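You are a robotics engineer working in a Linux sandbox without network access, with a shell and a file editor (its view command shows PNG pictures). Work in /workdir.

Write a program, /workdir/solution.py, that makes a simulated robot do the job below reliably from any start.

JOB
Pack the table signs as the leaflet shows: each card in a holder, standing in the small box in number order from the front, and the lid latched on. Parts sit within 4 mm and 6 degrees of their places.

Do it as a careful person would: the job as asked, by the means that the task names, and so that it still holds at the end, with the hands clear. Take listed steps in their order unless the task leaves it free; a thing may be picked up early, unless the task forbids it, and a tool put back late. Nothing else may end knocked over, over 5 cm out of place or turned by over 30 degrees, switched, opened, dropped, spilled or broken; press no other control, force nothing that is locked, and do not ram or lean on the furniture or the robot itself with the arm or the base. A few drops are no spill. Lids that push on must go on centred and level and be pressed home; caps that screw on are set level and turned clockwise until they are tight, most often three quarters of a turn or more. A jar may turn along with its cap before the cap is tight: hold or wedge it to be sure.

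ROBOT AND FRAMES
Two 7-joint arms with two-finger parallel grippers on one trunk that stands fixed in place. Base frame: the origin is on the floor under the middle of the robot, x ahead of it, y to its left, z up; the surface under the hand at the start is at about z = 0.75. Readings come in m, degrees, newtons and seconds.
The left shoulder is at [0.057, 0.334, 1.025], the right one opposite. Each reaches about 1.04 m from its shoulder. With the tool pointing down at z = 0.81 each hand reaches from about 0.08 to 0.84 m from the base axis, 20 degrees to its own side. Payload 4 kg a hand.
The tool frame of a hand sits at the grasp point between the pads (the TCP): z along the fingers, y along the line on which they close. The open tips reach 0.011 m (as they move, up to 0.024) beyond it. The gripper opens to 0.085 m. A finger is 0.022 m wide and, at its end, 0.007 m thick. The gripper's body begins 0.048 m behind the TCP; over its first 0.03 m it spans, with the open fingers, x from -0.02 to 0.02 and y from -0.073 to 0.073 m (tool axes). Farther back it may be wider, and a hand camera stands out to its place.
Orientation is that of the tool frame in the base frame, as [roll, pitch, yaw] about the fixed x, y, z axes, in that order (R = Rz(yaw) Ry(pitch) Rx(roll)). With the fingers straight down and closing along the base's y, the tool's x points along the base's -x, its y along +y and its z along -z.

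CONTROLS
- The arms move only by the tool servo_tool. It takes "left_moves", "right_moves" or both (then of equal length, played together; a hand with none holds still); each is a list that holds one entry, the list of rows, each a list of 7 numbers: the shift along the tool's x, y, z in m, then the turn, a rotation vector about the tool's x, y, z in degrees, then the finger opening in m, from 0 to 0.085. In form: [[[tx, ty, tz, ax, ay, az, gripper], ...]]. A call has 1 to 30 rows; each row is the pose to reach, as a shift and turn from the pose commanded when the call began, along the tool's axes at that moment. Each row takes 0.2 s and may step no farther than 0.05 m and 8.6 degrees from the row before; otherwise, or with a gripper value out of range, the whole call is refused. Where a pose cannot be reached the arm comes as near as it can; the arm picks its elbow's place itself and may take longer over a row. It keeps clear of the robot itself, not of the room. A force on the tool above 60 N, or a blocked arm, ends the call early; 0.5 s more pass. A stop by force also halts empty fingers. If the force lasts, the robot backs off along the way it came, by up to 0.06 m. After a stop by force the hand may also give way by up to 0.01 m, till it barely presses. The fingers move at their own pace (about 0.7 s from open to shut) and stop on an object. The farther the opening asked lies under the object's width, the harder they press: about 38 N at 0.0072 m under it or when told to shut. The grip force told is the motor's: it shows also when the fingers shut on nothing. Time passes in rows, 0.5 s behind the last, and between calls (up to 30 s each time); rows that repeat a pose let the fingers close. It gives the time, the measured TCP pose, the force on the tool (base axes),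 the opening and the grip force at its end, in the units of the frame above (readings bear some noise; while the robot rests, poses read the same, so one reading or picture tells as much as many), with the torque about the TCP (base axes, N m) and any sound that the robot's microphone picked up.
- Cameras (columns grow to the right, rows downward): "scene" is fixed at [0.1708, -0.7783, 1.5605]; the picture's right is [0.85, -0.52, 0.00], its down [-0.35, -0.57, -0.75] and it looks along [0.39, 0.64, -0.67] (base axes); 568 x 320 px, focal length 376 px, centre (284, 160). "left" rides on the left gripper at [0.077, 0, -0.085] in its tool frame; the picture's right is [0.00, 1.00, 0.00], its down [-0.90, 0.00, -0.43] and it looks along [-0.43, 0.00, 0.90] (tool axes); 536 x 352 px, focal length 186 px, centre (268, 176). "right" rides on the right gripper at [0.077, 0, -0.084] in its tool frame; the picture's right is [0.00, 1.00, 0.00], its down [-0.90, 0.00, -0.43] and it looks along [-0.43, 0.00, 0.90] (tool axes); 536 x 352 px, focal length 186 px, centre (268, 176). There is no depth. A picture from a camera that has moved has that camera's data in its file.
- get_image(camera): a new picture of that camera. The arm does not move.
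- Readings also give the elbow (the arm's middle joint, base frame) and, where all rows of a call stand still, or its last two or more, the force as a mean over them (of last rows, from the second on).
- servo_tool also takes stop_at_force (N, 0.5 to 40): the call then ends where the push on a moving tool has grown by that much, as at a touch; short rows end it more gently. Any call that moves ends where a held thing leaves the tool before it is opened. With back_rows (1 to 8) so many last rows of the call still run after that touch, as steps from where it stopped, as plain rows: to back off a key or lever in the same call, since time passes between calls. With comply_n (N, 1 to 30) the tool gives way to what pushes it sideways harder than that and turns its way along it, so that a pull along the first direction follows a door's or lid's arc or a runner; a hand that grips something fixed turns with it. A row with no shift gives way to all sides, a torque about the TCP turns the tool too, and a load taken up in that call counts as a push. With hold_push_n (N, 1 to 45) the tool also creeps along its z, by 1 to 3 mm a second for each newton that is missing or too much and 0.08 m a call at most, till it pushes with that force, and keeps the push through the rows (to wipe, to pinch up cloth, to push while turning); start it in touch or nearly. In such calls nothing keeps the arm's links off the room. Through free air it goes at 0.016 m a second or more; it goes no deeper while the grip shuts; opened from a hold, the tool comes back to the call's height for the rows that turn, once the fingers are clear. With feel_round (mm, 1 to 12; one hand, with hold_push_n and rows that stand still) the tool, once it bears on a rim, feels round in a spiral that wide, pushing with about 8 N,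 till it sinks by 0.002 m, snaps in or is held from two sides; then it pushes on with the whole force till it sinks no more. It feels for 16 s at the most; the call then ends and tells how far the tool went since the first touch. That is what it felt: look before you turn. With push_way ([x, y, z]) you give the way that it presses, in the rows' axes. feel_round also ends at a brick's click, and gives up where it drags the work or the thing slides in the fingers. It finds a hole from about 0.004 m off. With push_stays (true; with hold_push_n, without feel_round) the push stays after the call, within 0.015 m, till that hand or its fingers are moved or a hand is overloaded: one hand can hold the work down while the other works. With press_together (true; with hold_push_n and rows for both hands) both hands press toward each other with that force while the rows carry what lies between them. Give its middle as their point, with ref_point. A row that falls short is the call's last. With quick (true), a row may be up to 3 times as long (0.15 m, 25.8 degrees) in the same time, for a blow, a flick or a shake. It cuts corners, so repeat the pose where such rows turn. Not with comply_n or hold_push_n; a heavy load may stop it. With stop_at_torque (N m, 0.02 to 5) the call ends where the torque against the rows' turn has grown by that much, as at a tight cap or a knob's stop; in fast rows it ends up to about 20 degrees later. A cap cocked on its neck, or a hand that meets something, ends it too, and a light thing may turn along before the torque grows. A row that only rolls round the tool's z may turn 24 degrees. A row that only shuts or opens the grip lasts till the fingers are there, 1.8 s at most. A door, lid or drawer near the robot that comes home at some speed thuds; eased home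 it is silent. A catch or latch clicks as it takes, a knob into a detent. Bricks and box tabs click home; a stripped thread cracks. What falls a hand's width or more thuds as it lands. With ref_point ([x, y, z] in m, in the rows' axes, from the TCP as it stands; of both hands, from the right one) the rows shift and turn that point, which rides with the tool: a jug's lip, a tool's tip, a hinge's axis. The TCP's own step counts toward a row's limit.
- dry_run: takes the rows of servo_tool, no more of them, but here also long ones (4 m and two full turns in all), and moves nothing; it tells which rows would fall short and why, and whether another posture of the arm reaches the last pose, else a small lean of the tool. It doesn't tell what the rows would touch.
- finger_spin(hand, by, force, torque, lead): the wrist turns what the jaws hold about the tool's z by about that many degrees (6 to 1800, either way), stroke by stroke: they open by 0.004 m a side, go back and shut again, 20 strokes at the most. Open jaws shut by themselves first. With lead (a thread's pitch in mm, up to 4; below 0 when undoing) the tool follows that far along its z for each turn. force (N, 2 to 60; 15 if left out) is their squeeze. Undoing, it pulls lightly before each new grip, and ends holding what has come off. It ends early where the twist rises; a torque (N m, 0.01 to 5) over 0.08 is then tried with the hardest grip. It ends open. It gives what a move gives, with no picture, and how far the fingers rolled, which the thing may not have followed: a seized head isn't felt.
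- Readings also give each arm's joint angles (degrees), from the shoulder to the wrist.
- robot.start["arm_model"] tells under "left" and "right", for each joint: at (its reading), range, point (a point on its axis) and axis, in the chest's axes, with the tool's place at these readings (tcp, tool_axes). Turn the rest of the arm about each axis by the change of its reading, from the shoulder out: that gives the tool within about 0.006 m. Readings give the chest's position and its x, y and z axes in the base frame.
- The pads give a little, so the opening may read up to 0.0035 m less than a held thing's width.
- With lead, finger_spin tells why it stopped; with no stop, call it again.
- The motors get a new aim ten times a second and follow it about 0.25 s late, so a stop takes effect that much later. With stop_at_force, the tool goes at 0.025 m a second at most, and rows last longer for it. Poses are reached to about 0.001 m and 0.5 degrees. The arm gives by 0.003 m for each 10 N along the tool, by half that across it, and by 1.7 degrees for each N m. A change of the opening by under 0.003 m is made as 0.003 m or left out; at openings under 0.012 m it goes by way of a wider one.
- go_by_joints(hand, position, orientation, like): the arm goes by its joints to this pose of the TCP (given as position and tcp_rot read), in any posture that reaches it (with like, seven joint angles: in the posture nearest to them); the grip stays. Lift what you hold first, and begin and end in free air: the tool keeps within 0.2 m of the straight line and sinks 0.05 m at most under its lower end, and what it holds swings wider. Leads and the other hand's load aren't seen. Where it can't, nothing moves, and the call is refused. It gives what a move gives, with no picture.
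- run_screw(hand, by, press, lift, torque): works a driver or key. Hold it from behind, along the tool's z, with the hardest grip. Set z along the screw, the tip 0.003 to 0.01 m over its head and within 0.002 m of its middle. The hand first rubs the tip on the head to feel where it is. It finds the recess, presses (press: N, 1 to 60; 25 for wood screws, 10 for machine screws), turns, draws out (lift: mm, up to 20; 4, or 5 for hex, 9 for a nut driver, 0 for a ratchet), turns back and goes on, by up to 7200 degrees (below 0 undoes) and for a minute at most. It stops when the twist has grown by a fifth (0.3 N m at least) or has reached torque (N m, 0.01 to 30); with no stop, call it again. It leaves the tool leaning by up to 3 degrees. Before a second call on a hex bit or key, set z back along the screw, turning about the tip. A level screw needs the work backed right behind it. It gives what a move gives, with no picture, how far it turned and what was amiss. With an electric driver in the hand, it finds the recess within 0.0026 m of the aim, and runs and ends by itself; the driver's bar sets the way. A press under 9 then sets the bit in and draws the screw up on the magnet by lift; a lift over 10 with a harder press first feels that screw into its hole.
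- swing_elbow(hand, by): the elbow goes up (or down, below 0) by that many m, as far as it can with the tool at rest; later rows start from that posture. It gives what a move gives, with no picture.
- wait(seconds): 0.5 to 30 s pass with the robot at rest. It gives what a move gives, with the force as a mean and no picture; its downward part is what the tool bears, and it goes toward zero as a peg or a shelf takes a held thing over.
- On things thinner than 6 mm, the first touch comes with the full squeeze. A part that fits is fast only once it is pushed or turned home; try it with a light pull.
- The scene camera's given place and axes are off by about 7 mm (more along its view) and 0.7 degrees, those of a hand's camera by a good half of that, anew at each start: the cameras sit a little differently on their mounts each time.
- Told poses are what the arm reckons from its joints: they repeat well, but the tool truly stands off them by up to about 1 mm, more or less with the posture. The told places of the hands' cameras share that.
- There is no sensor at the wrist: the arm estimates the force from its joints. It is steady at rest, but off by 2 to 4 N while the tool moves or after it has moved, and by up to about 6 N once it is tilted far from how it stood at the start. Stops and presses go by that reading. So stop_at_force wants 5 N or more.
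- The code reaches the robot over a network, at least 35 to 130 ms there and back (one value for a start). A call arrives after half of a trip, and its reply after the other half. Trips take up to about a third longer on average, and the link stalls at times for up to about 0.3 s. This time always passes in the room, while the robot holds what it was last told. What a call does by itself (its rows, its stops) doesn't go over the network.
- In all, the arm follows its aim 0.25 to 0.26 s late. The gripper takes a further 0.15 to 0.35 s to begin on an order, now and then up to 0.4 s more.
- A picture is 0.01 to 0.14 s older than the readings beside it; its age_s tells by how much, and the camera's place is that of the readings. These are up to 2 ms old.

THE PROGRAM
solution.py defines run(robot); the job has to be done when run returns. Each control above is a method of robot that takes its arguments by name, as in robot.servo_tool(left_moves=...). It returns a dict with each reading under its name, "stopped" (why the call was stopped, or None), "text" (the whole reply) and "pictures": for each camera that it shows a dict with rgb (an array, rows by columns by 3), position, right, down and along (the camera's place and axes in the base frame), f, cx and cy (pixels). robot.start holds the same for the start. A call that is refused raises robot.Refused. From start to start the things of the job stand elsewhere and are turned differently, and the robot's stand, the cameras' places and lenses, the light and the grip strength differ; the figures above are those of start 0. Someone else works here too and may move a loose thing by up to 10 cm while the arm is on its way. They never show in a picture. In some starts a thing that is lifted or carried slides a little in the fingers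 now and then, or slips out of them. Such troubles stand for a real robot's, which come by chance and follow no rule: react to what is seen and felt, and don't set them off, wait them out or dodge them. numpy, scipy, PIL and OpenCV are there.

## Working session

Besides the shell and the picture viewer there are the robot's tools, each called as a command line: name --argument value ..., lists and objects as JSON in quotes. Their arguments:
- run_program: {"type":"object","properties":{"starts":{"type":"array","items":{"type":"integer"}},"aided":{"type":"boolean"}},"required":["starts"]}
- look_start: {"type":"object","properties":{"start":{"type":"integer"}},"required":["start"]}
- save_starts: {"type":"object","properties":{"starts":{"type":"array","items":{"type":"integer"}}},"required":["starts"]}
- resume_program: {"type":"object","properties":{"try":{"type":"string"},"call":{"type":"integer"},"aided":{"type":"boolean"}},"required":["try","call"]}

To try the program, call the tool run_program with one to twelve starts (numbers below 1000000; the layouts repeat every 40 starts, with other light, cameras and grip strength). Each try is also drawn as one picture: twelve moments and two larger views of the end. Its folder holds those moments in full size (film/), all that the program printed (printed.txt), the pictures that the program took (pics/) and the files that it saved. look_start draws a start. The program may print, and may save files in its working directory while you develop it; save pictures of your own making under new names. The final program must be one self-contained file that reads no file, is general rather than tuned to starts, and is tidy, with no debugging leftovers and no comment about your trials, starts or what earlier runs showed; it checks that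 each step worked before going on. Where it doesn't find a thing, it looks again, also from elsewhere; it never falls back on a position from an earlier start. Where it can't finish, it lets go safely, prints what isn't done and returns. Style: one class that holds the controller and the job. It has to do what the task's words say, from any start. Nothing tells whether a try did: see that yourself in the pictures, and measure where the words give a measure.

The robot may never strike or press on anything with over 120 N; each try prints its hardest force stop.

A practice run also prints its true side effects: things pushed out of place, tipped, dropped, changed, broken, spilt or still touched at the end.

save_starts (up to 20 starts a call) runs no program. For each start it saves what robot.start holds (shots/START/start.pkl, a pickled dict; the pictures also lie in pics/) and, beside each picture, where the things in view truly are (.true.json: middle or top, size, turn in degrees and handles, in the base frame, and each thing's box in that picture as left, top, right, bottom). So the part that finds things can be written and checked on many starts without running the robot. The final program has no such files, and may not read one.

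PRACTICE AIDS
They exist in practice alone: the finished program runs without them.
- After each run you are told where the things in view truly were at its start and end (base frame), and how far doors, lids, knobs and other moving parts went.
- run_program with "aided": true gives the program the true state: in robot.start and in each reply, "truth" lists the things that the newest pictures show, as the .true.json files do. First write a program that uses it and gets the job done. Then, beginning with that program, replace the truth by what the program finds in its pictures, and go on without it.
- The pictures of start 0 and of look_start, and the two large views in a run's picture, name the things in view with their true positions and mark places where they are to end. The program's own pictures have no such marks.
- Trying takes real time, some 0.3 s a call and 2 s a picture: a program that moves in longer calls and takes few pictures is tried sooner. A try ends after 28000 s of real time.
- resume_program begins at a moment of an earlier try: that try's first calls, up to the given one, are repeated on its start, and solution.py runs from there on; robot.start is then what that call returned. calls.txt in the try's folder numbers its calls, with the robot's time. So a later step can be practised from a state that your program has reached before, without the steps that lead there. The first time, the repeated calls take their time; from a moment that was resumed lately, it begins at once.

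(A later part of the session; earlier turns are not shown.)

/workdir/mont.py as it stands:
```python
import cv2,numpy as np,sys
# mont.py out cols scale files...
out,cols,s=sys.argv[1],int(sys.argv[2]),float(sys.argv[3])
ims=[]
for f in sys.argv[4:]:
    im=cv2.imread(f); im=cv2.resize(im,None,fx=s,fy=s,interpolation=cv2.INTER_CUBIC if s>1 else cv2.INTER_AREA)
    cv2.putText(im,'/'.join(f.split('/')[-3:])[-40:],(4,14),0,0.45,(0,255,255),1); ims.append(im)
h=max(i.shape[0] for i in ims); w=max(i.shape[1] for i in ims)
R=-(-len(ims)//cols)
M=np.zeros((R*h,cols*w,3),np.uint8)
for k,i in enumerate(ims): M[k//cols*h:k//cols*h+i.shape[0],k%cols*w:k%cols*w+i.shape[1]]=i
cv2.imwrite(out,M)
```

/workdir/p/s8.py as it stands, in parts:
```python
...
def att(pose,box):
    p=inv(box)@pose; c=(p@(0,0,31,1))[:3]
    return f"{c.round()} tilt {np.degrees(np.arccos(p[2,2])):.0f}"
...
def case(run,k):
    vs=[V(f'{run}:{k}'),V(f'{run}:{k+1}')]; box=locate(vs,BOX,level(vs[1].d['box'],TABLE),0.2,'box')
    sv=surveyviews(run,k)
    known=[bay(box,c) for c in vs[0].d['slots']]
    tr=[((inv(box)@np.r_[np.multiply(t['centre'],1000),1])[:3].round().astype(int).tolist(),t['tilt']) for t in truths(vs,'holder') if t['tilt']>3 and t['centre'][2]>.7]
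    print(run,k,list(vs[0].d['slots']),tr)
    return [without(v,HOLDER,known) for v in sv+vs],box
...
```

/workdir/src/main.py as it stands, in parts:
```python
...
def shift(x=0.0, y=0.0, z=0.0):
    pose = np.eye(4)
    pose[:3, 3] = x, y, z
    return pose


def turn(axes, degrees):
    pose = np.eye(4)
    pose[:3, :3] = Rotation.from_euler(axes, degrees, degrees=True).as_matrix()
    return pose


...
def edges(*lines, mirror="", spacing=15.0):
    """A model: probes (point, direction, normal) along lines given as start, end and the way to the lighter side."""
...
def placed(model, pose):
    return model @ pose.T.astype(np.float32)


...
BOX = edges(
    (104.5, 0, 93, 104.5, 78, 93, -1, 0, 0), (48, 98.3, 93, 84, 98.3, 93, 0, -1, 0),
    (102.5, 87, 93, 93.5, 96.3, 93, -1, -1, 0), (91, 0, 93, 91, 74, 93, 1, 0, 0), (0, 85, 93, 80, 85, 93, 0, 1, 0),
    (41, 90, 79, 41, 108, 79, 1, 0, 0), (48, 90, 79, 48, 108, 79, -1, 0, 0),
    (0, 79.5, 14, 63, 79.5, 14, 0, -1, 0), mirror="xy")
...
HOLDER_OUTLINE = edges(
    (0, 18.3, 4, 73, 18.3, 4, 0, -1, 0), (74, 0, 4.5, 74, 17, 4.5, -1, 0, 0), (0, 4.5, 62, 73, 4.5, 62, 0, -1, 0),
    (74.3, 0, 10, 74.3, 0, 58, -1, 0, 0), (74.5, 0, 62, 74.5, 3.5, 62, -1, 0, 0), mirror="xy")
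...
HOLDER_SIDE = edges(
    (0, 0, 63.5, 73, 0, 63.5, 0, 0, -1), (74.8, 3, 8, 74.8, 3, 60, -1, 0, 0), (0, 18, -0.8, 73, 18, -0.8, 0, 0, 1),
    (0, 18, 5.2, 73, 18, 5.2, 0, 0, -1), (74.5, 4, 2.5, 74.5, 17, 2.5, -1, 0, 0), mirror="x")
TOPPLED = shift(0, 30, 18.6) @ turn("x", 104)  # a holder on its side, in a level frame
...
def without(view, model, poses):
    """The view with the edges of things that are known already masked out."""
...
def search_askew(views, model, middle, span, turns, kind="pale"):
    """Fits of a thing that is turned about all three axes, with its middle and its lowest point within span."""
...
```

```bash
cd /workdir; sed -n 720,1200p src/main.py
```

```text
            grips = [side @ turn("z", end) @ pinch(0, 0, along) for end, along in product((0, 180), range(-45, 46, 15))]
            self.put_aside(self.pick_up(holder, grips, 5, HOLDER_SIDE))
        else:
            grips = [turn("z", end) @ pinch(*grip)
                     for end, *grip in product((0, 180), (43, 50), range(-30, 46, 15), range(-50, 51, 25))]
            self.put_aside(self.pick_up(holder, grips, 7.2, HOLDER_OUTLINE))

    def lift_holder(self, hand, guess, grip, roll):
        self.park(OTHER[hand])
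        self.travel(hand, self.holder_way(guess, grip, roll)[0] @ shift(z=-70))
        holder = locate([self.look(hand)], HOLDER, guess, 0.4, "holder", fine=(3, 3, 0, 0, 0, 1.5))
        require(apart(holder, guess) < 12, "the holder has been moved")
        around, tipped = self.holder_way(holder, grip, roll)
        self.fingers(hand, 30 + abs(roll) / 4)
        self.approach(hand, around @ shift(z=-35), around)
        again, quality = refine([self.look(hand)], HOLDER, holder, (25, 6, 0, 0, 0, 3))
        require(quality > 0.4 and apart(again, holder) < 4, "the holder has been moved")
        if roll:
            self.move(hand, tipped @ grip, step=6)
        self.grasp(hand, tipped, 7.2)
        self.carry(hand, shift(z=15) @ tipped)
        self.glide(hand, self.free_spot(hand))

    def glide(self, hand, place):
        """Carries the held holder just over the table to place, or as far as the way is free."""
        held, blocks = self.held[hand], self.obstacles()

        def free(pose):
            return min(clearance(HOLDER_BALLS, pose @ held, blocks), clearance(gripper_balls(8), pose, blocks)) > 4

        way = list(takewhile(free, self.path(hand, [shift(z=18) @ place @ inv(held)], 15)))
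        if way:
            self.move(hand, way[-1], step=30)

    def put_aside(self, hand):
        """Stands the held holder on the table, from where it can be taken anew."""
        place = self.free_spot(hand)
        if apart(self.carried(hand), place) > 40:
            self.travel(hand, shift(z=30) @ place @ inv(self.held[hand]))
        require(self.set_down(hand, place) < 28, "something lies where the holder was to stand")
        self.move(hand, shift(z=2) @ self.aim[hand])
        self.release(hand, self.gap(hand) + 8, 40)

    def enter_bay(self, hand, colour):
        """Lowers the held holder into its bay; False if this grip won't do for that."""
        grip = inv(self.held[hand])
        if not self.reaches_bay(hand, colour, grip):
            return False
        self.travel(hand, shift(z=120) @ self.bay_entry(colour) @ grip)
        view = self.look(hand)
        self.find_box([view])
        _, in_place = refine([view], HOLDER, self.carried(hand), (1.5, 0.5, 1.5, 0, 1, 0))
        if in_place < 0.33 or not self.reaches_bay(hand, colour, grip):
            return False
        entry = self.bay_entry(colour)
        self.carry(hand, shift(z=115) @ entry)
        return self.seat(hand, entry)

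    def fill_bay(self, colour):
        if not self.held:
            self.take_holder(colour)
        for hand in list(self.held):
            self.park(OTHER[hand])
            if self.enter_bay(hand, colour):
                self.release(hand, 16, 25)
            else:
                self.put_aside(hand)

    def check_bays(self):
        views = self.inspect("right")
        self.find_box(views)
        for colour in BAYS:
            holder, quality = refine(views, HOLDER, self.bay(colour), (4, 4, 0, 0, 0, 2.5))
            if quality > 0.27:
                along = offset(holder, self.bay(colour))[0]
                self.slots[colour] = inv(self.box) @ holder @ shift(-along if abs(along) > 2.8 else 0)

    def bay_filled(self, colour):
        self.check_bays()
        return colour in self.slots

    # Cards

    def mouth(self, hand, colour):
        """The frame of a card whose foot is just at the mouth of its holder."""
        return facing(self.box @ self.slots[colour], yaw_of(self.box) - 90 * SIDE[hand]) @ shift(z=62)

    def reaches_mouth(self, hand, colour, grip):
        return reaches(hand, *(shift(z=z) @ self.mouth(hand, colour) @ grip for z in (-35, 50)))

    def showing(self, hand):
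        """Where a hand shows its card, and the pose from which the other hand looks at the card's face."""
        card = shift(np.clip(self.box[0, 3], 540, 620), self.box[1, 3] + 215, 865) @ turn("z", -15 * SIDE[hand])
        return card, card @ shift(0, -135 * SIDE[hand], 50) @ tool(90 * SIDE[hand], 58)

    def see_flat(self, hand, colour, guess):
        self.travel(hand, shift(*guess[:2, 3], 900) @ tool(-45 * SIDE[hand], 20))
        views = [self.look(hand)]
        fits = search(views, CARD_FLAT, shift(*guess[:2, 3], TABLE), (110, 110), 180, colour, count=12)
        flat, quality = best(refine(views, CARD_FLAT, fit, (3, 60, 0, 0, 0, 2), colour) for fit, _ in fits)
        require(quality > 0.5, f"the {colour} card is not where it was seen")
        return flat

    def rub(self, hand, opening, poses):
        """Presses the fingertips on a flat card at the first pose and takes it along through the others."""
        self.park(OTHER[hand])
        self.travel(hand, shift(z=35) @ poses[0], opening)
        self.move(hand, shift(z=-10) @ poses[0], step=5, stop_at_force=6)
        rise = self.aim[hand][2, 3] - poses[0][2, 3]
        require(rise < 8, f"something is in the way of the {hand} hand")
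        down = (-self.aim[hand][2, :3]).tolist()
        self.play({hand: [self.aim[hand]] * 3}, pressing=True, hold_push_n=10, push_way=down)
        self.aim[hand] = self.pose(hand)
        rise = self.aim[hand][2, 3] - poses[0][2, 3]
        self.move(hand, *(shift(z=rise) @ pose for pose in poses[1:]), step=15, pressing=True, hold_push_n=10,
                  push_way=down)
        self.aim[hand] = self.pose(hand)
        self.move(hand, shift(z=25) @ self.aim[hand], step=15)

    def drag_card(self, flat, goal, beyond=0):
        """Slides a flat card to goal's place, pressing on it so far beyond its middle."""
        blocks, plans = self.obstacles(), []
        for hand, heading, lean in product(SIDE, (-90, -45, 0), (0, 20, 35)):
            press = tool(heading * SIDE[hand], lean) @ shift(z=-TIP)
            ends = [shift(place[0, 3] + beyond, place[1, 3], TABLE + 2 + lean / 6) @ press for place in (flat, goal)]
            if reaches(hand, *ends):
                room = min(clearance(gripper_balls(0), end, blocks) for end in ends)
                plans.append((max(0, 15 - room) + 0.1 * lean, hand, ends))
        require(plans, "no hand can get at the flat card")
        _, hand, ends = min(plans, key=lambda plan: plan[0])
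        self.rub(hand, 0, ends)
        return hand

    def turn_card(self, flat, twist):
        """A flat card turns with two fingertips only while it slides, so they go round in small circles."""
        hand = min(SIDE, key=lambda hand: abs(norm(stretch(hand, flat @ tool())) - 500))
        press = facing(flat, -20 * SIDE[hand] - twist / 2) @ shift(z=12.5) @ tool()
        laps = np.ceil(abs(twist) / 22)
        self.rub(hand, OPEN, [shift(18 * np.cos(2 * np.pi * laps * share) - 18, 18 * np.sin(2 * np.pi * laps * share))
                              @ press @ turn("z", -twist * share) for share in np.linspace(0, 1, int(8 * laps) + 1)])
        return hand

    @staticmethod
    def edge_grip(card):
        """The tool round the near end of a flat card's header, rolled up so that the hand clears the table."""
        return card @ shift(-48, 0, 59) @ turn("x", -30 * card[2, 1]) @ pinch(-10, 0)

    def plan_edge(self, flat):
        """The hand, and where a flat card has to lie for it with one end over the table's edge."""
        blocks, plans = self.obstacles() + [(self.edge @ shift(300, 0, -50), (300, 900, 50))], []
        for hand, y, skew in product(SIDE, range(-90, 91, 15), range(-15, 16, 5)):
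            goal = self.edge @ shift(15, self.lane()[1, 3] + y) @ turn("z", skew - 90 * SIDE[hand])
            around = self.edge_grip(facing(goal @ LYING, 0))
            if reaches(hand, around, around @ shift(z=-45)):
                room = min(clearance(gripper_balls(34), around @ shift(z=-back), blocks) for back in (0, 45))
                twist = abs(offset(goal, flat)[5])
                plans.append((30 * max(0, 10 - room) + 0.3 * abs(y) + abs(skew) + 0.5 * twist, hand, goal))
        require(plans, "no hand can get at the table's edge")
        return min(plans, key=lambda plan: plan[0])[1:]

    def take_flat_card(self, colour, flat):
        """Slides a fallen card part way over the table's edge and takes it there by its faces."""
        taker, goal = self.plan_edge(flat)
        hand = "left" if flat[1, 3] > 0 else "right"
        self.park(OTHER[hand])
        for _ in range(10):
            flat = self.see_flat(hand, colour, flat)
            twist = offset(goal, flat)[5]
            if abs(twist) > 12 and apart(flat, self.lane()) > 35:
                hand, flat = self.drag_card(flat, self.lane()), self.lane()
            elif abs(twist) > 12:
                hand = self.turn_card(flat, np.clip(1.15 * twist, -66, 66))
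            elif apart(flat, goal) > 15 or abs(flat[0, 3] - goal[0, 3]) > 4:
                hand, flat = self.drag_card(flat, goal, 35), goal
            else:
                break
        else:
            raise RuntimeError(f"the {colour} card does not get to the table's edge")
        self.park(OTHER[taker])
        card = facing(flat @ LYING, 0)
        around = self.edge_grip(card)
        self.travel(taker, around @ shift(z=-45), opening=34)
        self.approach(taker, around)
        self.fingers(taker, 0)
        self.move(taker, shift(z=50) @ around, step=10)
        self.grasp(taker, self.pose(taker) @ inv(pinch(48, 0, -48)), 1.6)

    def take_card(self, colour):
        flat, quality = best(search(self.overview, CARD_FLAT, shift(620, 100, TABLE), (330, 400), 180, colour))
        if quality > 0.45:
            self.cards.pop(colour, None)
            return self.take_flat_card(colour, flat)
        require(colour in self.cards, f"the {colour} card is not to be seen")
        guess = self.cards[colour]
        grips = [pinch(47, lean, -0.75 * lean) for lean in (10, 20, 30, 40)]
        grips = [grip for grip in grips if reaches("left", guess @ grip, guess @ grip @ shift(z=-40))]
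        require(grips, f"the {colour} card is out of reach")
        grip = next((grip for grip in grips if self.reaches_mouth("left", colour, grip)), grips[-1])
        self.travel("left", guess @ grip @ shift(z=-70))
        card = locate([self.look("left")], CARD_TOP, guess, 0.25, colour + " card", colour, (3, 3, 0, 0, 0, 1.5))
        require(apart(card, guess) < 14, f"the {colour} card has been moved")
        self.fingers("left", 14)
        self.move("left", card @ grip @ shift(z=-45))
        again, quality = refine([self.look("left")], CARD_TOP, card, (25, 6, 0, 0, 0, 3), colour)
        require(quality > 0.25 and apart(again, card) < 5, f"the {colour} card has been moved")
        self.approach("left", card @ grip)
        self.grasp("left", card, 1.6)
        self.carry("left", card @ shift(z=25), card @ shift(z=110), step=20)

    def measure_card(self, hand, colour):
        """The other hand looks at how the card sits in the fingers."""
        card, witness = self.showing(hand)
        self.travel(hand, card @ inv(self.held[hand]))
        self.travel(OTHER[hand], self.carried(hand) @ inv(card) @ witness)
        view = self.look(OTHER[hand])
        guess = self.carried(hand)
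        seen, quality = refine([view], CARD_FACE, guess, (14, 4, 16, 0, 12, 0), colour, samples=4000)
        require(quality > 0.45, f"the {colour} card is not to be seen in the hand")
        self.held[hand] = self.held[hand] @ nudges([offset(seen, guess) * (1, 0, 1, 0, 1, 0)])[0]

    def hand_over(self):
        """The right hand takes the card from the left."""
        self.park("right")
        card = shift(520, self.box[1, 3] + 215, 865) @ turn("z", -90)
        self.carry("left", card)
        grip = card @ turn("z", 180) @ pinch(50, 38, -30)
        self.travel("right", grip @ shift(z=-60), opening=20)
        self.approach("right", grip)
        self.grasp("right", self.carried("left") @ turn("z", 180), 1.6)
        self.release("left", 20, 32)
        self.park("left")

    def insert_card(self, colour):
        if not self.held:
            self.park("right")
            self.take_card(colour)
        hand = next(iter(self.held))
        self.measure_card(hand, colour)
        if hand == "left" and not self.reaches_mouth(hand, colour, inv(self.held[hand])):
            self.hand_over()
            hand = "right"
            self.measure_card(hand, colour)
        self.park(OTHER[hand])
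        self.carry(hand, shift(z=50) @ self.mouth(hand, colour))
        self.find_box([self.look(hand)])
        self.carry(hand, shift(z=44) @ self.mouth(hand, colour), shift(z=14) @ self.mouth(hand, colour), step=15)
        self.find_box([self.look(hand)])
        mouth = self.mouth(hand, colour)
        self.carry(hand, shift(z=10) @ mouth, shift(z=-36) @ mouth, step=4, stop_at_force=6)
        if offset(self.carried(hand), mouth)[2] < -25:
            self.release(hand, 14, 50)
        else:
            print(f"The {colour} card met the edge of its holder.")
            self.carry(hand, shift(z=50) @ mouth, step=15)

    def card_seated(self, colour):
        views = self.inspect(min(SIDE, key=lambda hand: apart(self.aim[hand], self.box)))
        self.find_box(views)
        seat = self.box @ self.slots[colour] @ shift(z=4)
        card, quality = refine(views, CARD_TOP, seat, (6, 4, 20, 0, 8, 2), colour)
        return quality > 0.35 and offset(card, seat)[2] < 6

    # Lid and latches

    def beside(self, hand, y, z):
        """The shut fingers on their side of the box, pointing in and down, with their tips at y and z."""
        return self.box @ shift(0, y * SIDE[hand], z) @ tool(-90 * SIDE[hand], 50) @ shift(-11, 0, -TIP)

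    @staticmethod
    def under_latch(angle, radius):
        """Where fingertips (y, z) carry a latch that stands open by angle."""
        angle = np.radians(angle + 8.3)
        return 102.1 + radius * np.sin(angle), 69.5 + radius * np.cos(angle)

    def see_latch(self, hand):
        self.travel(hand, self.beside(hand, 185, 115), opening=0)
        view = self.look(hand)
        box = locate([view], SHUT_BOX if self.covered else BOX, self.box, 0.3, "box", fine=(3, 3, 0, 0, 0, 1.5))
        require(apart(box, self.box) < 10, "the box has been moved")
        return latch_angle(view, self.box, hand)

    def latch_raised(self, hand):
        self.find_box(self.inspect(hand))
        return self.see_latch(hand) < 100

    def raise_latch(self, hand):
        """Swings a hanging latch up, so that a push from the side can shut it later."""
        start = self.beside(hand, *self.under_latch(158, 28))
        self.move(hand, shift(z=-12) @ start @ shift(z=-45), shift(z=-12) @ start, step=12, stop_at_force=12)
        arc = [self.beside(hand, *self.under_latch(angle, np.interp(angle, (110, 145), (29.5, 28))))
               for angle in range(158, 70, -4)]
        self.play({hand: [shift(z=-8) @ start, shift(z=-4) @ start] + arc}, pressing=True)
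        self.move(hand, shift(z=-4) @ arc[-1] @ shift(z=-12), self.beside(hand, 185, 115), step=12)

    def lid_seat(self):
        return self.box @ SEAT

    def take_lid(self):
        guess, quality = best(search(self.overview, LID, shift(600, -380, TABLE), (250, 300), 90))
        require(quality > 0.45, "the lid is not to be seen")
        guess = facing(guess, 30)
        lean = next((lean for lean in (0, 8, 16) if reaches("right", shift(z=45) @ self.lid_seat() @ pinch(11, lean))), 24)
        grip = pinch(11 + lean / 6, lean)
        self.travel("right", shift(z=110) @ guess @ grip)
        lid = locate([self.look("right")], LID, guess, 0.5, "lid")
        require(apart(lid, guess) < 15, "the lid has been moved")
        self.fingers("right", 40)
        self.approach("right", shift(z=45) @ lid @ grip, lid @ grip, step=15)
        self.grasp("right", lid, 15.6)
        aside = shift(-30, -25) @ lid
        self.carry("right", shift(z=12) @ lid, shift(z=25) @ aside, shift(z=135) @ aside, step=20)
        self.carry("right", shift(*aside[:2, 3], TABLE + 135) @ turn("z", yaw_of(self.lid_seat())))

    def put_lid_on(self):
        self.park("left")
        if not self.held:
            self.take_lid()
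        self.carry("right", shift(z=45) @ self.lid_seat())
        view, guess = self.look("right"), self.carried("right")
        self.find_box([view])
        lid, quality = refine([view], LID, guess, (12, 2, 12, 0, 8, 1), samples=4000)
        require(quality > 0.45, "the lid is not to be seen in the hand")
        slid = offset(lid, guess) * (1, 0, 1, 0, 1, 0)
        self.held["right"] = self.held["right"] @ nudges([slid * (np.abs(slid) > (5, 0, 2, 0, 2, 0))])[0]
        self.carry("right", shift(z=35) @ self.lid_seat())
        self.seat("right", self.lid_seat())
        self.release("right", 40, 45)

    def lid_seated(self):
        """A lid that lies level at the height of its seat is in it, and so shows where the box stands."""
        views = self.inspect("right")
        rough, _ = refine(views, LID, level(self.lid_seat(), TABLE + 83), (25, 25, 0, 0, 0, 8), samples=4000)
        lid, quality = refine(views, LID, rough, (6, 6, 16, 6, 6, 2), samples=5000)
        self.covered = (min(quality, match(views, HANDLE, lid)) > 0.44
                        and abs(lid[2, 3] - TABLE - 82) < 5 and lid[2, 2] > np.cos(np.radians(3)))
        if self.covered:
            self.box = level(lid @ inv(SEAT), TABLE)
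        return self.covered

    def latches_shut(self):
        require(self.lid_seated(), "the lid does not sit on the box")
        return max(self.see_latch(hand) for hand in ("right", "left")) < 10

    def shut_latches(self):
        """Both hands push at once, so that the box stays where it is."""
        def both(points):
            return self.play({hand: [self.beside(hand, *point) for point in points] for hand in SIDE}, pressing=True)

        both([(170, 90), (155, 72), (140, 60), (130, 54), (130, 54)])
        both([self.under_latch(angle, 29.5) for angle in range(105, 40, -5)]
             + [(122, 88.5), (120, 90), (118, 91.5), (116, 92.5)])
        rest = {hand: self.force(hand) for hand in SIDE}
        self.clicks = 0
        for y in range(114, 80, -2):
            if not both([(y + 1, 94), (y, 94)]) or self.clicks >= 2:
                break
            if max(norm(self.force(hand) - rest[hand]) for hand in SIDE) > 46:
                break
        self.play({hand: [shift(*self.box[:2, 1] * SIDE[hand] * back) @ self.aim[hand] for back in range(4, 41, 4)]
                   for hand in SIDE}, pressing=True)

    # The job

    def persist(self, done, act, *what):
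        """Acts until the check passes; a new attempt begins with a new look over the table."""
        lost = not self.overview
        for _ in range(ATTEMPTS):
            try:
                if lost:
                    self.survey()
                if not self.held and done(*what):
                    return True
                act(*what)
                if not self.held and done(*what):
                    return True
                lost = not self.held
            except (RuntimeError, self.robot.Refused) as trouble:
                print(f"Trouble: {trouble}.")
                lost = True
        return False

    def steps(self):
        for colour in ("blue", "red", "yellow", "green"):
            yield f"the holder for the {colour} card is not in its bay", self.bay_filled, self.fill_bay, colour
        for colour in BAYS:
            yield f"the {colour} card is not in its holder", self.card_seated, self.insert_card, colour
        for hand in SIDE:
            yield f"the {hand} latch is not raised", self.latch_raised, self.raise_latch, hand
        yield "the lid is not on", self.lid_seated, self.put_lid_on
        yield "the lid is not latched", self.latches_shut, self.shut_latches

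    def run(self):
        for hand in SIDE:
            self.home(hand)
        for missing, *step in self.steps():
            if not self.persist(*step):
                print(f"Not done: {missing}, nor is what comes after that.")
                break
        else:
            print("The signs are packed and the lid is latched.")
        for hand in SIDE:
            self.park(hand)


def run(robot):
    Packer(robot).run()
```

```bash
cd /workdir; cat src/dev.py; echo ------; cat src/x6.py; echo -----; cat src/x4.py; echo ----; cat src/x3.py; echo ----; cat rs.py; cat mk.sh; echo ----; cat p/h.py; echo ----; cat p/s8.py; ls runs | tail -20
```

```text
# ---- development only
import pickle, sys
np.set_printoptions(precision=1, suppress=True, linewidth=170)
LOG = open("log.txt", "w", buffering=1)
JOINTS = open("joints.txt", "w", buffering=1)
def caller(skip=("look", "note", "play", "move", "carry", "travel", "fingers", "<listcomp>", "<genexpr>", "locate", "inspect", "find_box", "refine", "logged", "settle", "missed", "both", "rise", "check_bays", "path")):
    f = sys._getframe(2)
    while f.f_code.co_name in skip: f = f.f_back
    return f.f_code.co_name
def as_frame(t): return shift(t["centre"][0] * 1000, t["centre"][1] * 1000, t["foot_top_z"][0] * 1000) @ turn("z", t["yaw"])
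plain_refine = refine
def logged(views, model, pose, spread, kind="pale", **kw):
    fit, q = plain_refine(views, model, pose, spread, kind, **kw)
    if sys._getframe(1).f_code.co_name in ("search", "calibrate", "search_askew", "<listcomp>", "<genexpr>") or tuple(spread[:2]) == (25, 25): return fit, q
    name = next((k for k, v in globals().items() if v is model and k.isupper()), "?")
    key = {"BOX": "small clear", "LID": "lid with", "HOLDER": "holder", "HOLDER_SIDE": "holder", "HOLDER_OUTLINE": "holder", "SHUT_BOX": "small clear"}.get(name, kind + " table")
    if name == "HOLDER" and q < 0.15: return fit, q
    ts = [t for t in getattr(views[-1], "truth", None) or [] if key in t["name"]]
    s = f"{getattr(views[-1], 'number', 0):3d} {caller():13s} {name:9s} {kind:6s} q {q:.2f} step {offset(fit, pose)}"
    if ts:
        mid = fit @ shift(z={"BOX": 47, "SHUT_BOX": 47, "LID": 19, "HOLDER": 31, "HOLDER_SIDE": 31, "HOLDER_OUTLINE": 31}.get(name, 35))
        t = min(ts, key=lambda t: norm(np.multiply(t["centre"], 1000) - mid[:3, 3]))
        s += f" err {mid[:3, :3].T @ (mid[:3, 3] - np.multiply(t['centre'], 1000))} yaw {(yaw_of(fit) - t['yaw'] + 45) % 90 - 45:.1f} tilt {t['tilt']}"
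    print(s, file=LOG)
    return fit, q
refine = logged
plain_latch = latch_angle
def latch_angle(view, box, hand):
    a = plain_latch(view, box, hand)
    print(f"{view.number:3d} latch {hand} {a} true", [t.get("now") for t in view.truth or [] if hand + " latch" in t["name"]], file=LOG)
    return a
class Dev(Packer):
    def __init__(self, robot):
        self.count = self.calls = 0
        if "RESUME" in globals():
            global calibrate
            calibrate = lambda hand: np.array(RESUME["mount"][hand])
            robot.start["pictures"] = {h: {"rgb": h} for h in SIDE}
            super().__init__(robot)
            self.calls = RESUME["call"]
            self.box = np.array(RESUME["box"])
            self.slots = {k: np.array(v) for k, v in RESUME["slots"].items()}
            self.held = {k: np.array(v) for k, v in RESUME["held"].items() if 0.6 < self.gap(k) < 17}
            self.opening = {h: 0 if h in self.held else min(OPEN, max(0, self.gap(h))) for h in SIDE}
            return
        super().__init__(robot)
        for hand in SIDE: cv2.imwrite(f"v_000_{hand}.png", robot.start["pictures"][hand]["rgb"][..., ::-1])
    def note(self, reply):
        self.calls += 1
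        print(self.calls, caller(), *[np.round(reply[h + "_joint angles"]).astype(int) for h in SIDE if h + "_joint angles" in reply], file=JOINTS)
        heard = [l for l in reply["text"].split("\n") if l.startswith("heard")]
        if heard or reply.get("stopped"): print(f"    call {self.calls} t {reply['time_s']} {caller()} {heard} {(reply.get('stopped') or '')[:70]}", file=LOG)
        if any("thud" in l for l in heard): print("  thud", caller(), "call", self.calls)
        return super().note(reply)
    def settle(self, hand, goal, stopped, pressing):
        try: super().settle(hand, goal, stopped, pressing)
        finally: self.missed(hand, goal, stopped, pressing)
    def missed(self, hand, goal, stopped, pressing):
        miss = offset(self.pose(hand), goal)
        if not (stopped or pressing) and caller() != "rub" and norm(miss[:3]) > 3: print("  MISS", caller(), hand, miss, attitude(goal), np.round(self.state[hand + "_joint angles"]), "call", self.calls)
    def set_down(self, hand, place):
        height = super().set_down(hand, place)
        print("    set down", offset(self.pose(hand) @ self.held[hand], place), file=LOG)
        if height > 7: print("  high touch", caller(), round(height, 1), "call", self.calls)
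        return height
    def look(self, hand):
        view = super().look(hand)
        self.count += 1
        tag = caller()
        view.truth, view.number = self.state.get("truth"), self.count
        cv2.imwrite(f"v_{self.count:03d}_{tag}.png", view.rgb[..., ::-1].astype(np.uint8))
        pickle.dump(dict(hand=hand, tag=tag, call=self.calls, truth=view.truth, mount=self.mount[hand], box=self.box, slots=dict(self.slots), poses={h: self.pose(h) for h in SIDE}, gaps={h: self.gap(h) for h in SIDE}, held=dict(self.held)), open(f"v_{self.count:03d}_{tag}.pkl", "wb"))
        return view
    def survey(self):
        print(f"SURVEY call {self.calls} t {self.state['time_s']} picture {self.count + 1}", file=LOG)
        if self.calls > 5: print(f"  (call {self.calls}, picture {self.count})")
        super().survey()
    def pick_up(self, thing, *a, **k):
        print("  pick_up", (inv(self.box) @ thing @ (0, 0, 31, 1))[:3], Rotation.from_matrix(thing[:3, :3]).as_euler("xyz", degrees=True), "call", self.calls, "picture", self.count)
        hand = super().pick_up(thing, *a, **k)
        print("    by", hand, attitude(self.aim[hand]), "gap", round(self.gap(hand), 1), "call", self.calls)
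        return hand
    def see_flat(self, hand, colour, guess):
        flat = super().see_flat(hand, colour, guess)
        print("  flat", hand, flat[:2, 3], round(yaw_of(flat)), "call", self.calls, "picture", self.count)
        return flat
    def plan_edge(self, flat):
        hand, goal = super().plan_edge(flat)
        print("  edge", self.edge[0, 3].round(), "lane", self.lane()[:2, 3], hand, goal[:2, 3], round(yaw_of(goal)))
        return hand, goal
def run(robot):
    d = globals().get('X', Dev)(robot)
    try: d.run()
    except KeyboardInterrupt: pass
    print("t", d.state["time_s"], "calls", d.calls, "pictures", d.count)
------
class X(Dev):
    dropped = ()
    def steps(self): return list(super().steps())[:4]
    def enter_bay(self, hand, colour):
        grip = inv(self.held[hand])
        if colour in self.dropped or not self.reaches_bay(hand, colour, grip): return super().enter_bay(hand, colour)
        self.dropped += (colour,)
        over = shift(z=120) @ self.bay_entry(colour) @ grip
        way = self.path(hand, [shift(z=945 - self.aim[hand][2, 3]) @ self.aim[hand], over, shift(z=-60) @ over], 10)
        rng = np.random.default_rng(int(self.box[0, 3] / 7) + len(self.dropped))
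        k = rng.choice([k for k in range(6, len(way)) if (inv(self.box) @ way[k] @ self.held[hand])[0, 3] > -75])
        self.move(hand, *way[:k + 1:3], way[k])
        at = (inv(self.box) @ self.carried(hand))[:3, 3]
        self.release(hand, 14, 5)
        self.travel(hand, self.box @ shift(-20, 80, 260) @ tool(30, 25))
        self.look(hand)
        ts = [t for t in self.state["truth"] if "holder" in t["name"]]
        print("DROP", colour, at, "call", self.calls, [((inv(self.box) @ np.r_[np.multiply(t["centre"], 1000), 1])[:3].round().tolist(), t["tilt"], round((t["yaw"] - yaw_of(self.box)) % 180 - 90)) for t in ts if t["tilt"] > 2 or abs(t["centre"][2] - .783) > .004])
        raise RuntimeError("dropped")
-----
class X(Dev):
    def drop(self, x, y, yaw, roll):
        hand, = self.held
        pose = facing(shift(x, y, TABLE + 12) @ turn("z", yaw), -30 * SIDE[hand]) @ turn("x", roll)
        self.park(OTHER[hand])
        self.travel(hand, pose @ inv(self.held[hand]))
        self.release(hand, 30, 50)
    def run(self):
        for spot in SPOTS + [None]:
            for _ in range(3):
                try:
                    self.survey()
                    t0 = self.state["time_s"]
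                    self.take_card(COLOUR)
                    hand, = self.held
                    before = self.held[hand]
                    self.measure_card(hand, COLOUR)
                    print("GOT", hand, offset(self.held[hand], before), round(self.state["time_s"] - t0))
                    break
                except RuntimeError as e: print("TROUBLE", e, self.calls)
            if spot and self.held: self.drop(*spot)
----
class X(Dev):
    def steps(self):
        return [s for s in super().steps() if "card is not in its holder" in s[0] and s[-1] in ONLY]
----
"""rs.py RUN CALL: writes src/r.py with what the program knew at that call."""
import sys, glob, pickle
run, call = sys.argv[1], int(sys.argv[2])
ds = [pickle.load(open(f, 'rb')) for f in sorted(glob.glob(f'runs/{run}/v_*.pkl'))]
mount = {d['hand']: d['mount'].round(6).tolist() for d in ds}
d = ([d for d in ds if d['call'] <= call] or ds[:1])[-1]
L = lambda m: {k: v.round(6).tolist() for k, v in m.items()}
open('src/r.py', 'w').write(f"\nRESUME = dict(call={call}, mount={mount}, box={None if d['box'] is None else d['box'].round(6).tolist()}, slots={L(d['slots'])}, held={L(d['held'])})\n")
print(d['tag'], d['call'], list(d['slots']), list(d['held']))
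cd /workdir; cat src/main.py src/dev.py $@ > solution.py; (cd /tmp; python -c "import sys; sys.path.insert(0,'/workdir'); import solution") && echo built; date
----
import sys,glob,pickle,os
sys.path.insert(0,'/workdir/src')
import data
from data import plane,grid,tile,as_frame,true,true_box
from main import *
import main
np.set_printoptions(precision=1,suppress=True,linewidth=170)
def files(tag,runs): return sorted(glob.glob(f'/workdir/runs/{runs}*/v_*_{tag}.pkl'))
def V(f):
    if not f.endswith('pkl'):
        r,n=f.split(':'); f=glob.glob(f'/workdir/runs/{r}/v_{int(n):03d}_*.pkl')[0]
    d=pickle.load(open(f,'rb')); rgb=cv2.imread(f[:-3]+'png')[...,::-1].copy()
    if 'mount' not in d: d['mount']=data.cal(os.path.dirname(f),d['hand'])
    h=d['hand']; v=view_of(rgb,d['poses'][h]@d['mount'],finger_mask(d['mount'],d['gaps'][h],rgb.shape[:2]))
    d['rgb']=rgb; d['cam']=v.camera; d['name']='/'.join(f.split('/')[-2:])[:-4]; v.d=d; return v
def pairs(tag,runs):
    fs=files(tag,runs); out=[]; k=0
    while k<len(fs)-1:
        a,b=fs[k],fs[k+1]
        if os.path.dirname(a)==os.path.dirname(b) and int(os.path.basename(b)[2:5])==int(os.path.basename(a)[2:5])+1: out.append((a,b)); k+=2
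        else: k+=1
    return out
def truths(vs,name):
    out=[]
    for v in vs:
        for t in v.d['truth']:
            if name in t['name'] and t not in out: out.append(t)
    return out
def draw(view,model,pose,im=None,s=2,kind='pale'):
    if im is None: im=cv2.resize(view.d['rgb'][...,::-1],None,fx=s,fy=s,interpolation=cv2.INTER_CUBIC)
    r,w=responses(view,model,pose[None],kind,0.8)
    q=((model[:,0]@pose.T)[:,:3]-view.camera[:3,3])@view.camera[:3,:3]; uv=CENTRE+FOCAL*q[:,:2]/q[:,2:]
    for (u,v),a,b in zip(uv,r[0],w[0]):
        if b>0.3: cv2.circle(im,(int(((u+.5)*s-.5)*8),int(((v+.5)*s-.5)*8)),8,(0,255,0) if a>0.4 else (0,255,255) if a>0 else (0,0,255),-1,shift=3)
    return im
----
from h import *
import time
def att(pose,box):
    p=inv(box)@pose; c=(p@(0,0,31,1))[:3]
    return f"{c.round()} tilt {np.degrees(np.arccos(p[2,2])):.0f}"
def surveyviews(run,k):
    fs=[f for f in files('survey',run) if int(os.path.basename(f)[2:5])<k][-4:]
    return [V(f) for f in fs]
def bay(box,c): return box@shift(BAYS[c],0,4)@turn('z',90)
def case(run,k):
    vs=[V(f'{run}:{k}'),V(f'{run}:{k+1}')]; box=locate(vs,BOX,level(vs[1].d['box'],TABLE),0.2,'box')
    sv=surveyviews(run,k)
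    known=[bay(box,c) for c in vs[0].d['slots']]
    tr=[((inv(box)@np.r_[np.multiply(t['centre'],1000),1])[:3].round().astype(int).tolist(),t['tilt']) for t in truths(vs,'holder') if t['tilt']>3 and t['centre'][2]>.7]
    print(run,k,list(vs[0].d['slots']),tr)
    return [without(v,HOLDER,known) for v in sv+vs],box
if __name__=='__main__':
  sv=surveyviews('047_start3',14)
  print([(round(float(q),2),p[:2,3].round().tolist(),round(yaw_of(p))) for p,q in sorted(search(sv,HOLDER_OUTLINE,shift(700,50,TABLE),(350,400),90,count=24),key=lambda f:-f[1]) if q>0.38])
  for run,k in [('047_start3',14),('047_start3',25),('047_start4',14),('047_start4',25),('045_start1',34)]:
    views,box=case(run,k)
    for rep in range(3):
      t=time.time()
      fits=search_askew(views,placed(HOLDER_SIDE,TOPPLED),box@shift(z=9),(70,60,6),(35,70,180))
      fits=sorted(fits,key=lambda f:-f[1])
      print('  ',round(time.time()-t,1),' | '.join(f'{q:.2f} '+att(p@TOPPLED,box) for p,q in fits[:3]))
045_start3
045_start4
045_start5
045_start6
046_start100
046_start101
046_start102
046_start103
046_start104
046_start105
046_start106
046_start107
046_start108
046_start109
046_start110
046_start111
047_start1
047_start3
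047_start4
047_start6
```

```bash
cd /workdir; ls runs/047_start3 | head -60; python mont.py v/a.png 2 1.5 runs/047_start3/v_014_*.png runs/047_start3/v_015_*.png runs/047_start4/v_014_*.png runs/047_start4/v_015_*.png
```

```text
calls.txt
film
film.png
joints.txt
log.txt
pics
printed.txt
solution.py
v_000_left.png
v_000_right.png
v_001_survey.pkl
v_001_survey.png
v_002_survey.pkl
v_002_survey.png
v_003_survey.pkl
v_003_survey.png
v_004_survey.pkl
v_004_survey.png
v_005_bay_filled.pkl
v_005_bay_filled.png
v_006_bay_filled.pkl
v_006_bay_filled.png
v_007_lift_holder.pkl
v_007_lift_holder.png
v_008_lift_holder.pkl
v_008_lift_holder.png
v_009_enter_bay.pkl
v_009_enter_bay.png
v_010_survey.pkl
v_010_survey.png
v_011_survey.pkl
v_011_survey.png
v_012_survey.pkl
v_012_survey.png
v_013_survey.pkl
v_013_survey.png
v_014_bay_filled.pkl
v_014_bay_filled.png
v_015_bay_filled.pkl
v_015_bay_filled.png
v_016_lift_holder.pkl
v_016_lift_holder.png
v_017_lift_holder.pkl
v_017_lift_holder.png
v_018_enter_bay.pkl
v_018_enter_bay.png
v_019_bay_filled.pkl
v_019_bay_filled.png
v_020_bay_filled.pkl
v_020_bay_filled.png
v_021_survey.pkl
v_021_survey.png
v_022_survey.pkl
v_022_survey.png
v_023_survey.pkl
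v_023_survey.png
v_024_survey.pkl
v_024_survey.png
v_025_find_holders.pkl
v_025_find_holders.png
```

View /workdir/v/a.png

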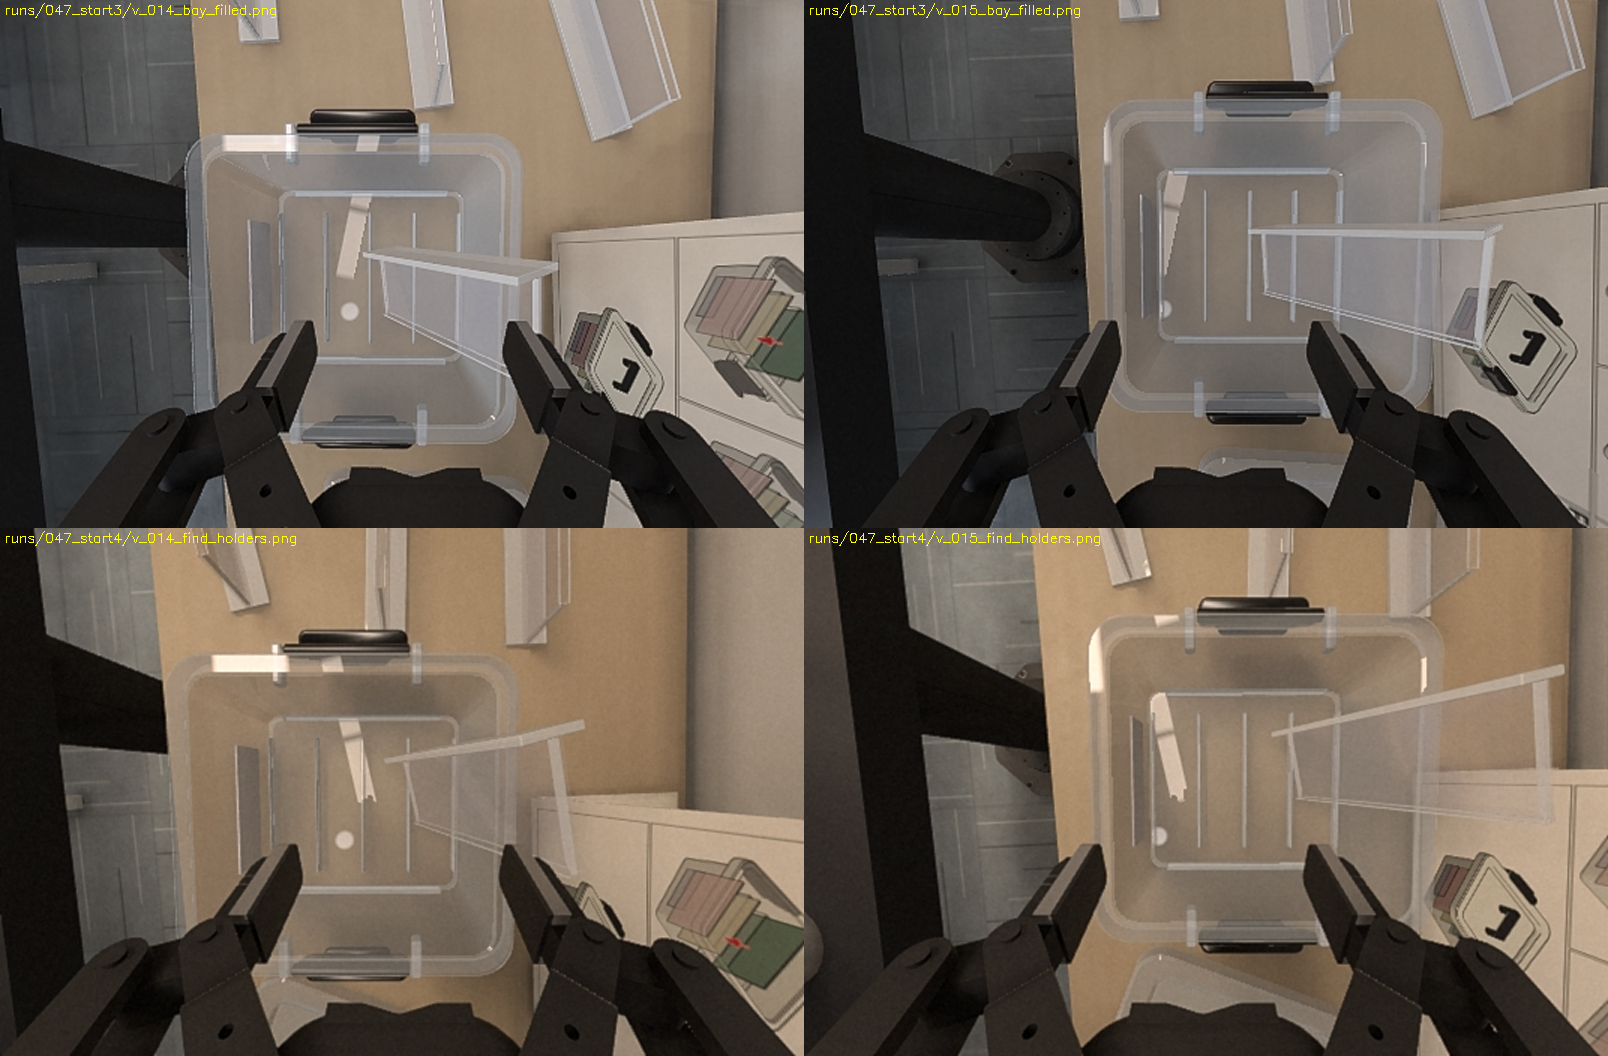

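```bash
cd /workdir/p; cat > s9.py <<'EOF'
from s8 import *
RIBS = edges(*((x,0,14,x,62,14,1,0,0) for x in (0,41,82)), (82,0,4,82,80,4,1,0,0), mirror="xy", spacing=10)
for run,k in [('047_start3',14),('047_start3',25),('047_start4',14),('047_start4',25),('045_start1',34),('047_start6',14),('046_start100',5),('046_start101',5)]:
    views,box=case(run,k)
    v2=[without(v,np.r_[BOX,RIBS],[box]) for v in views]
    for vs in (views,v2,v2):
      t=time.time()
      fits=search_askew(vs,placed(HOLDER_SIDE,TOPPLED),box@shift(z=9),(70,60,6),(35,70,180))
      fits=sorted(fits,key=lambda f:-f[1])
      f2=sorted(search_askew(vs,HOLDER_OUTLINE,box@shift(z=9)@turn('z',90),(80,60,6),(40,60,30)),key=lambda f:-f[1])
      print('  ',round(time.time()-t,1),' | '.join(f'{q:.2f} '+att(p@TOPPLED,box) for p,q in fits[:3]),' || ',' | '.join(f'{q:.2f} '+att(p,box) for p,q in f2[:2]))
EOF
python s9.py
```

```text
047_start3 14 [] [([56, -6, 70], 98)]
   15.0 0.71 [56. -8. 74.] tilt 96 | 0.48 [-58.   1.  20.] tilt 118 | 0.43 [33.  6.  4.] tilt 66  ||  0.25 [ 12. -19.  28.] tilt 33 | 0.25 [33. 33. 55.] tilt 26
   15.4 0.76 [56. -8. 74.] tilt 96 | 0.75 [56. -8. 74.] tilt 96 | 0.50 [52. -7. 73.] tilt 95  ||  0.26 [30. 34. 54.] tilt 24 | 0.24 [12. 34. 50.] tilt 40
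   15.2 0.76 [56. -8. 74.] tilt 96 | 0.70 [56. -8. 74.] tilt 97 | 0.40 [62. 43. 79.] tilt 93  ||  0.26 [30. 34. 54.] tilt 24 | 0.24 [-2. 31. 60.] tilt 55
047_start3 25 [] [([36, -2, 62], 100)]
   14.7 0.74 [36. -3. 62.] tilt 98 | 0.50 [37. 46. 63.] tilt 100 | 0.45 [42.  0. 51.] tilt 79  ||  0.29 [ 7.  0. 28.] tilt 41 | 0.25 [ -0. -34.  54.] tilt 42
   14.6 0.77 [36. -3. 62.] tilt 98 | 0.77 [36. -3. 62.] tilt 98 | 0.45 [33. 46. 59.] tilt 99  ||  0.26 [ 1. 29. 69.] tilt 35 | 0.26 [ 1. 37. 45.] tilt 40
   15.1 0.77 [36. -3. 62.] tilt 98 | 0.53 [39. -0. 43.] tilt 82 | 0.48 [28. -3. 65.] tilt 98  ||  0.29 [ 1. 32. 61.] tilt 39 | 0.28 [ -4. -32.  49.] tilt 16
047_start4 14 [] [([72, 14, 79], 95)]
   17.0 0.52 [73. 15. 86.] tilt 94 | 0.43 [-53.   3.  23.] tilt 109 | 0.31 [-26.  14.  23.] tilt 90  ||  0.27 [-22. -18.  30.] tilt 13 | 0.26 [-18.   4.  53.] tilt 9
   16.8 0.57 [73. 15. 86.] tilt 94 | 0.39 [71. 63. 77.] tilt 95 | 0.35 [52.  6. 84.] tilt 80  ||  0.24 [ 64. -25.  36.] tilt 24 | 0.21 [ 44. -21.  52.] tilt 25
   17.0 0.57 [73. 15. 86.] tilt 94 | 0.39 [71. 63. 77.] tilt 95 | 0.33 [-57.  -1.  43.] tilt 63  ||  0.22 [ 62. -25.  33.] tilt 17 | 0.20 [ 22. -32.  38.] tilt 21
047_start4 25 [] [([37, 29, 63], 100)]
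   16.4 0.59 [39. 32. 63.] tilt 101 | 0.44 [-57.   3.  20.] tilt 116 | 0.36 [-62.   0.  36.] tilt 134  ||  0.29 [10. -6. 49.] tilt 50 | 0.27 [-63.  -8.  36.] tilt 13
   16.0 0.71 [38. 30. 66.] tilt 97 | 0.71 [38. 30. 66.] tilt 97 | 0.48 [46. 26. 51.] tilt 76  ||  0.25 [ 8. 10. 86.] tilt 64 | 0.23 [-13. -23.  65.] tilt 41
   14.7 0.71 [38. 30. 66.] tilt 97 | 0.71 [38. 30. 66.] tilt 97 | 0.34 [49. 28. 48.] tilt 90  ||  0.22 [-3. 34. 46.] tilt 21 | 0.22 [ -7. -23.  65.] tilt 42
045_start1 34 ['blue'] []
   13.5 0.50 [29. -8.  3.] tilt 82 | 0.50 [29.  6.  4.] tilt 83 | 0.50 [29.  6.  4.] tilt 83  ||  0.31 [33.  2. 36.] tilt 14 | 0.27 [21.  2. 35.] tilt 13
   14.0 0.31 [24. -7. 19.] tilt 90 | 0.31 [ 25. -12.   8.] tilt 80 | 0.30 [ 24. -18.  17.] tilt 92  ||  0.25 [ 40. -39.  46.] tilt 37 | 0.25 [25. 32. 53.] tilt 21
   14.8 0.30 [ 24. -18.  17.] tilt 92 | 0.30 [ 24. -18.  17.] tilt 92 | 0.30 [ 23. -10.  21.] tilt 90  ||  0.25 [25. 32. 53.] tilt 21 | 0.24 [ 33. -22.  36.] tilt 14
047_start6 14 [] [([60, 12, 76], 40)]
   14.6 0.44 [-57.   3.  15.] tilt 114 | 0.39 [26.  9.  1.] tilt 96 | 0.34 [-25.   4.  21.] tilt 126  ||  0.57 [59. 13. 76.] tilt 39 | 0.24 [51. 37. 71.] tilt 34
   14.2 0.32 [-69.  16.  30.] tilt 114 | 0.31 [-65.  48.  41.] tilt 112 | 0.31 [-46.  15.  79.] tilt 95  ||  0.63 [59. 13. 76.] tilt 39 | 0.42 [60. 15. 72.] tilt 44
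   13.6 0.31 [-46.  15.  79.] tilt 95 | 0.31 [-68.  37.  27.] tilt 111 | 0.30 [-70.  47.  48.] tilt 116  ||  0.63 [59. 13. 76.] tilt 39 | 0.63 [59. 13. 76.] tilt 39
046_start100 5 [] []
   12.9 0.40 [53.  3. 18.] tilt 103 | 0.40 [53.  3. 18.] tilt 103 | 0.36 [10.  4. 25.] tilt 105  ||  0.26 [33.  4. 54.] tilt 19 | 0.24 [-5.  7. 56.] tilt 28
   12.5 0.21 [ 54. -17.  24.] tilt 102 | 0.21 [  2. -15.  11.] tilt 73 | 0.16 [ 27. -18.  26.] tilt 82  ||  0.21 [-14. -25.  72.] tilt 36 | 0.19 [ 1. 32. 51.] tilt 27
   13.0 0.35 [ 12. -43.   3.] tilt 74 | 0.22 [  4. -16.  19.] tilt 87 | 0.17 [-2. 37. 44.] tilt 83  ||  0.22 [-15. -22.  75.] tilt 39 | 0.20 [13. 33. 54.] tilt 20
046_start101 5 [] []
   13.2 0.44 [ 11. -14.  -7.] tilt 85 | 0.41 [-73.   7.  -2.] tilt 79 | 0.41 [ 75. -10.  10.] tilt 56  ||  0.24 [-8. 14. 57.] tilt 26 | 0.23 [  7. -21.  34.] tilt 38
   13.3 0.29 [  8. -16.  -5.] tilt 79 | 0.21 [-19. -20.  19.] tilt 126 | 0.20 [25. 40. 21.] tilt 68  ||  0.21 [ 39. -23.  41.] tilt 31 | 0.19 [ 29. -39.  48.] tilt 45
   13.3 0.28 [ 29. -43.   2.] tilt 75 | 0.22 [ 20. -21.  21.] tilt 136 | 0.20 [25. 40. 21.] tilt 68  ||  0.21 [ 39. -23.  41.] tilt 31 | 0.18 [ 9. 32. 55.] tilt 19
```

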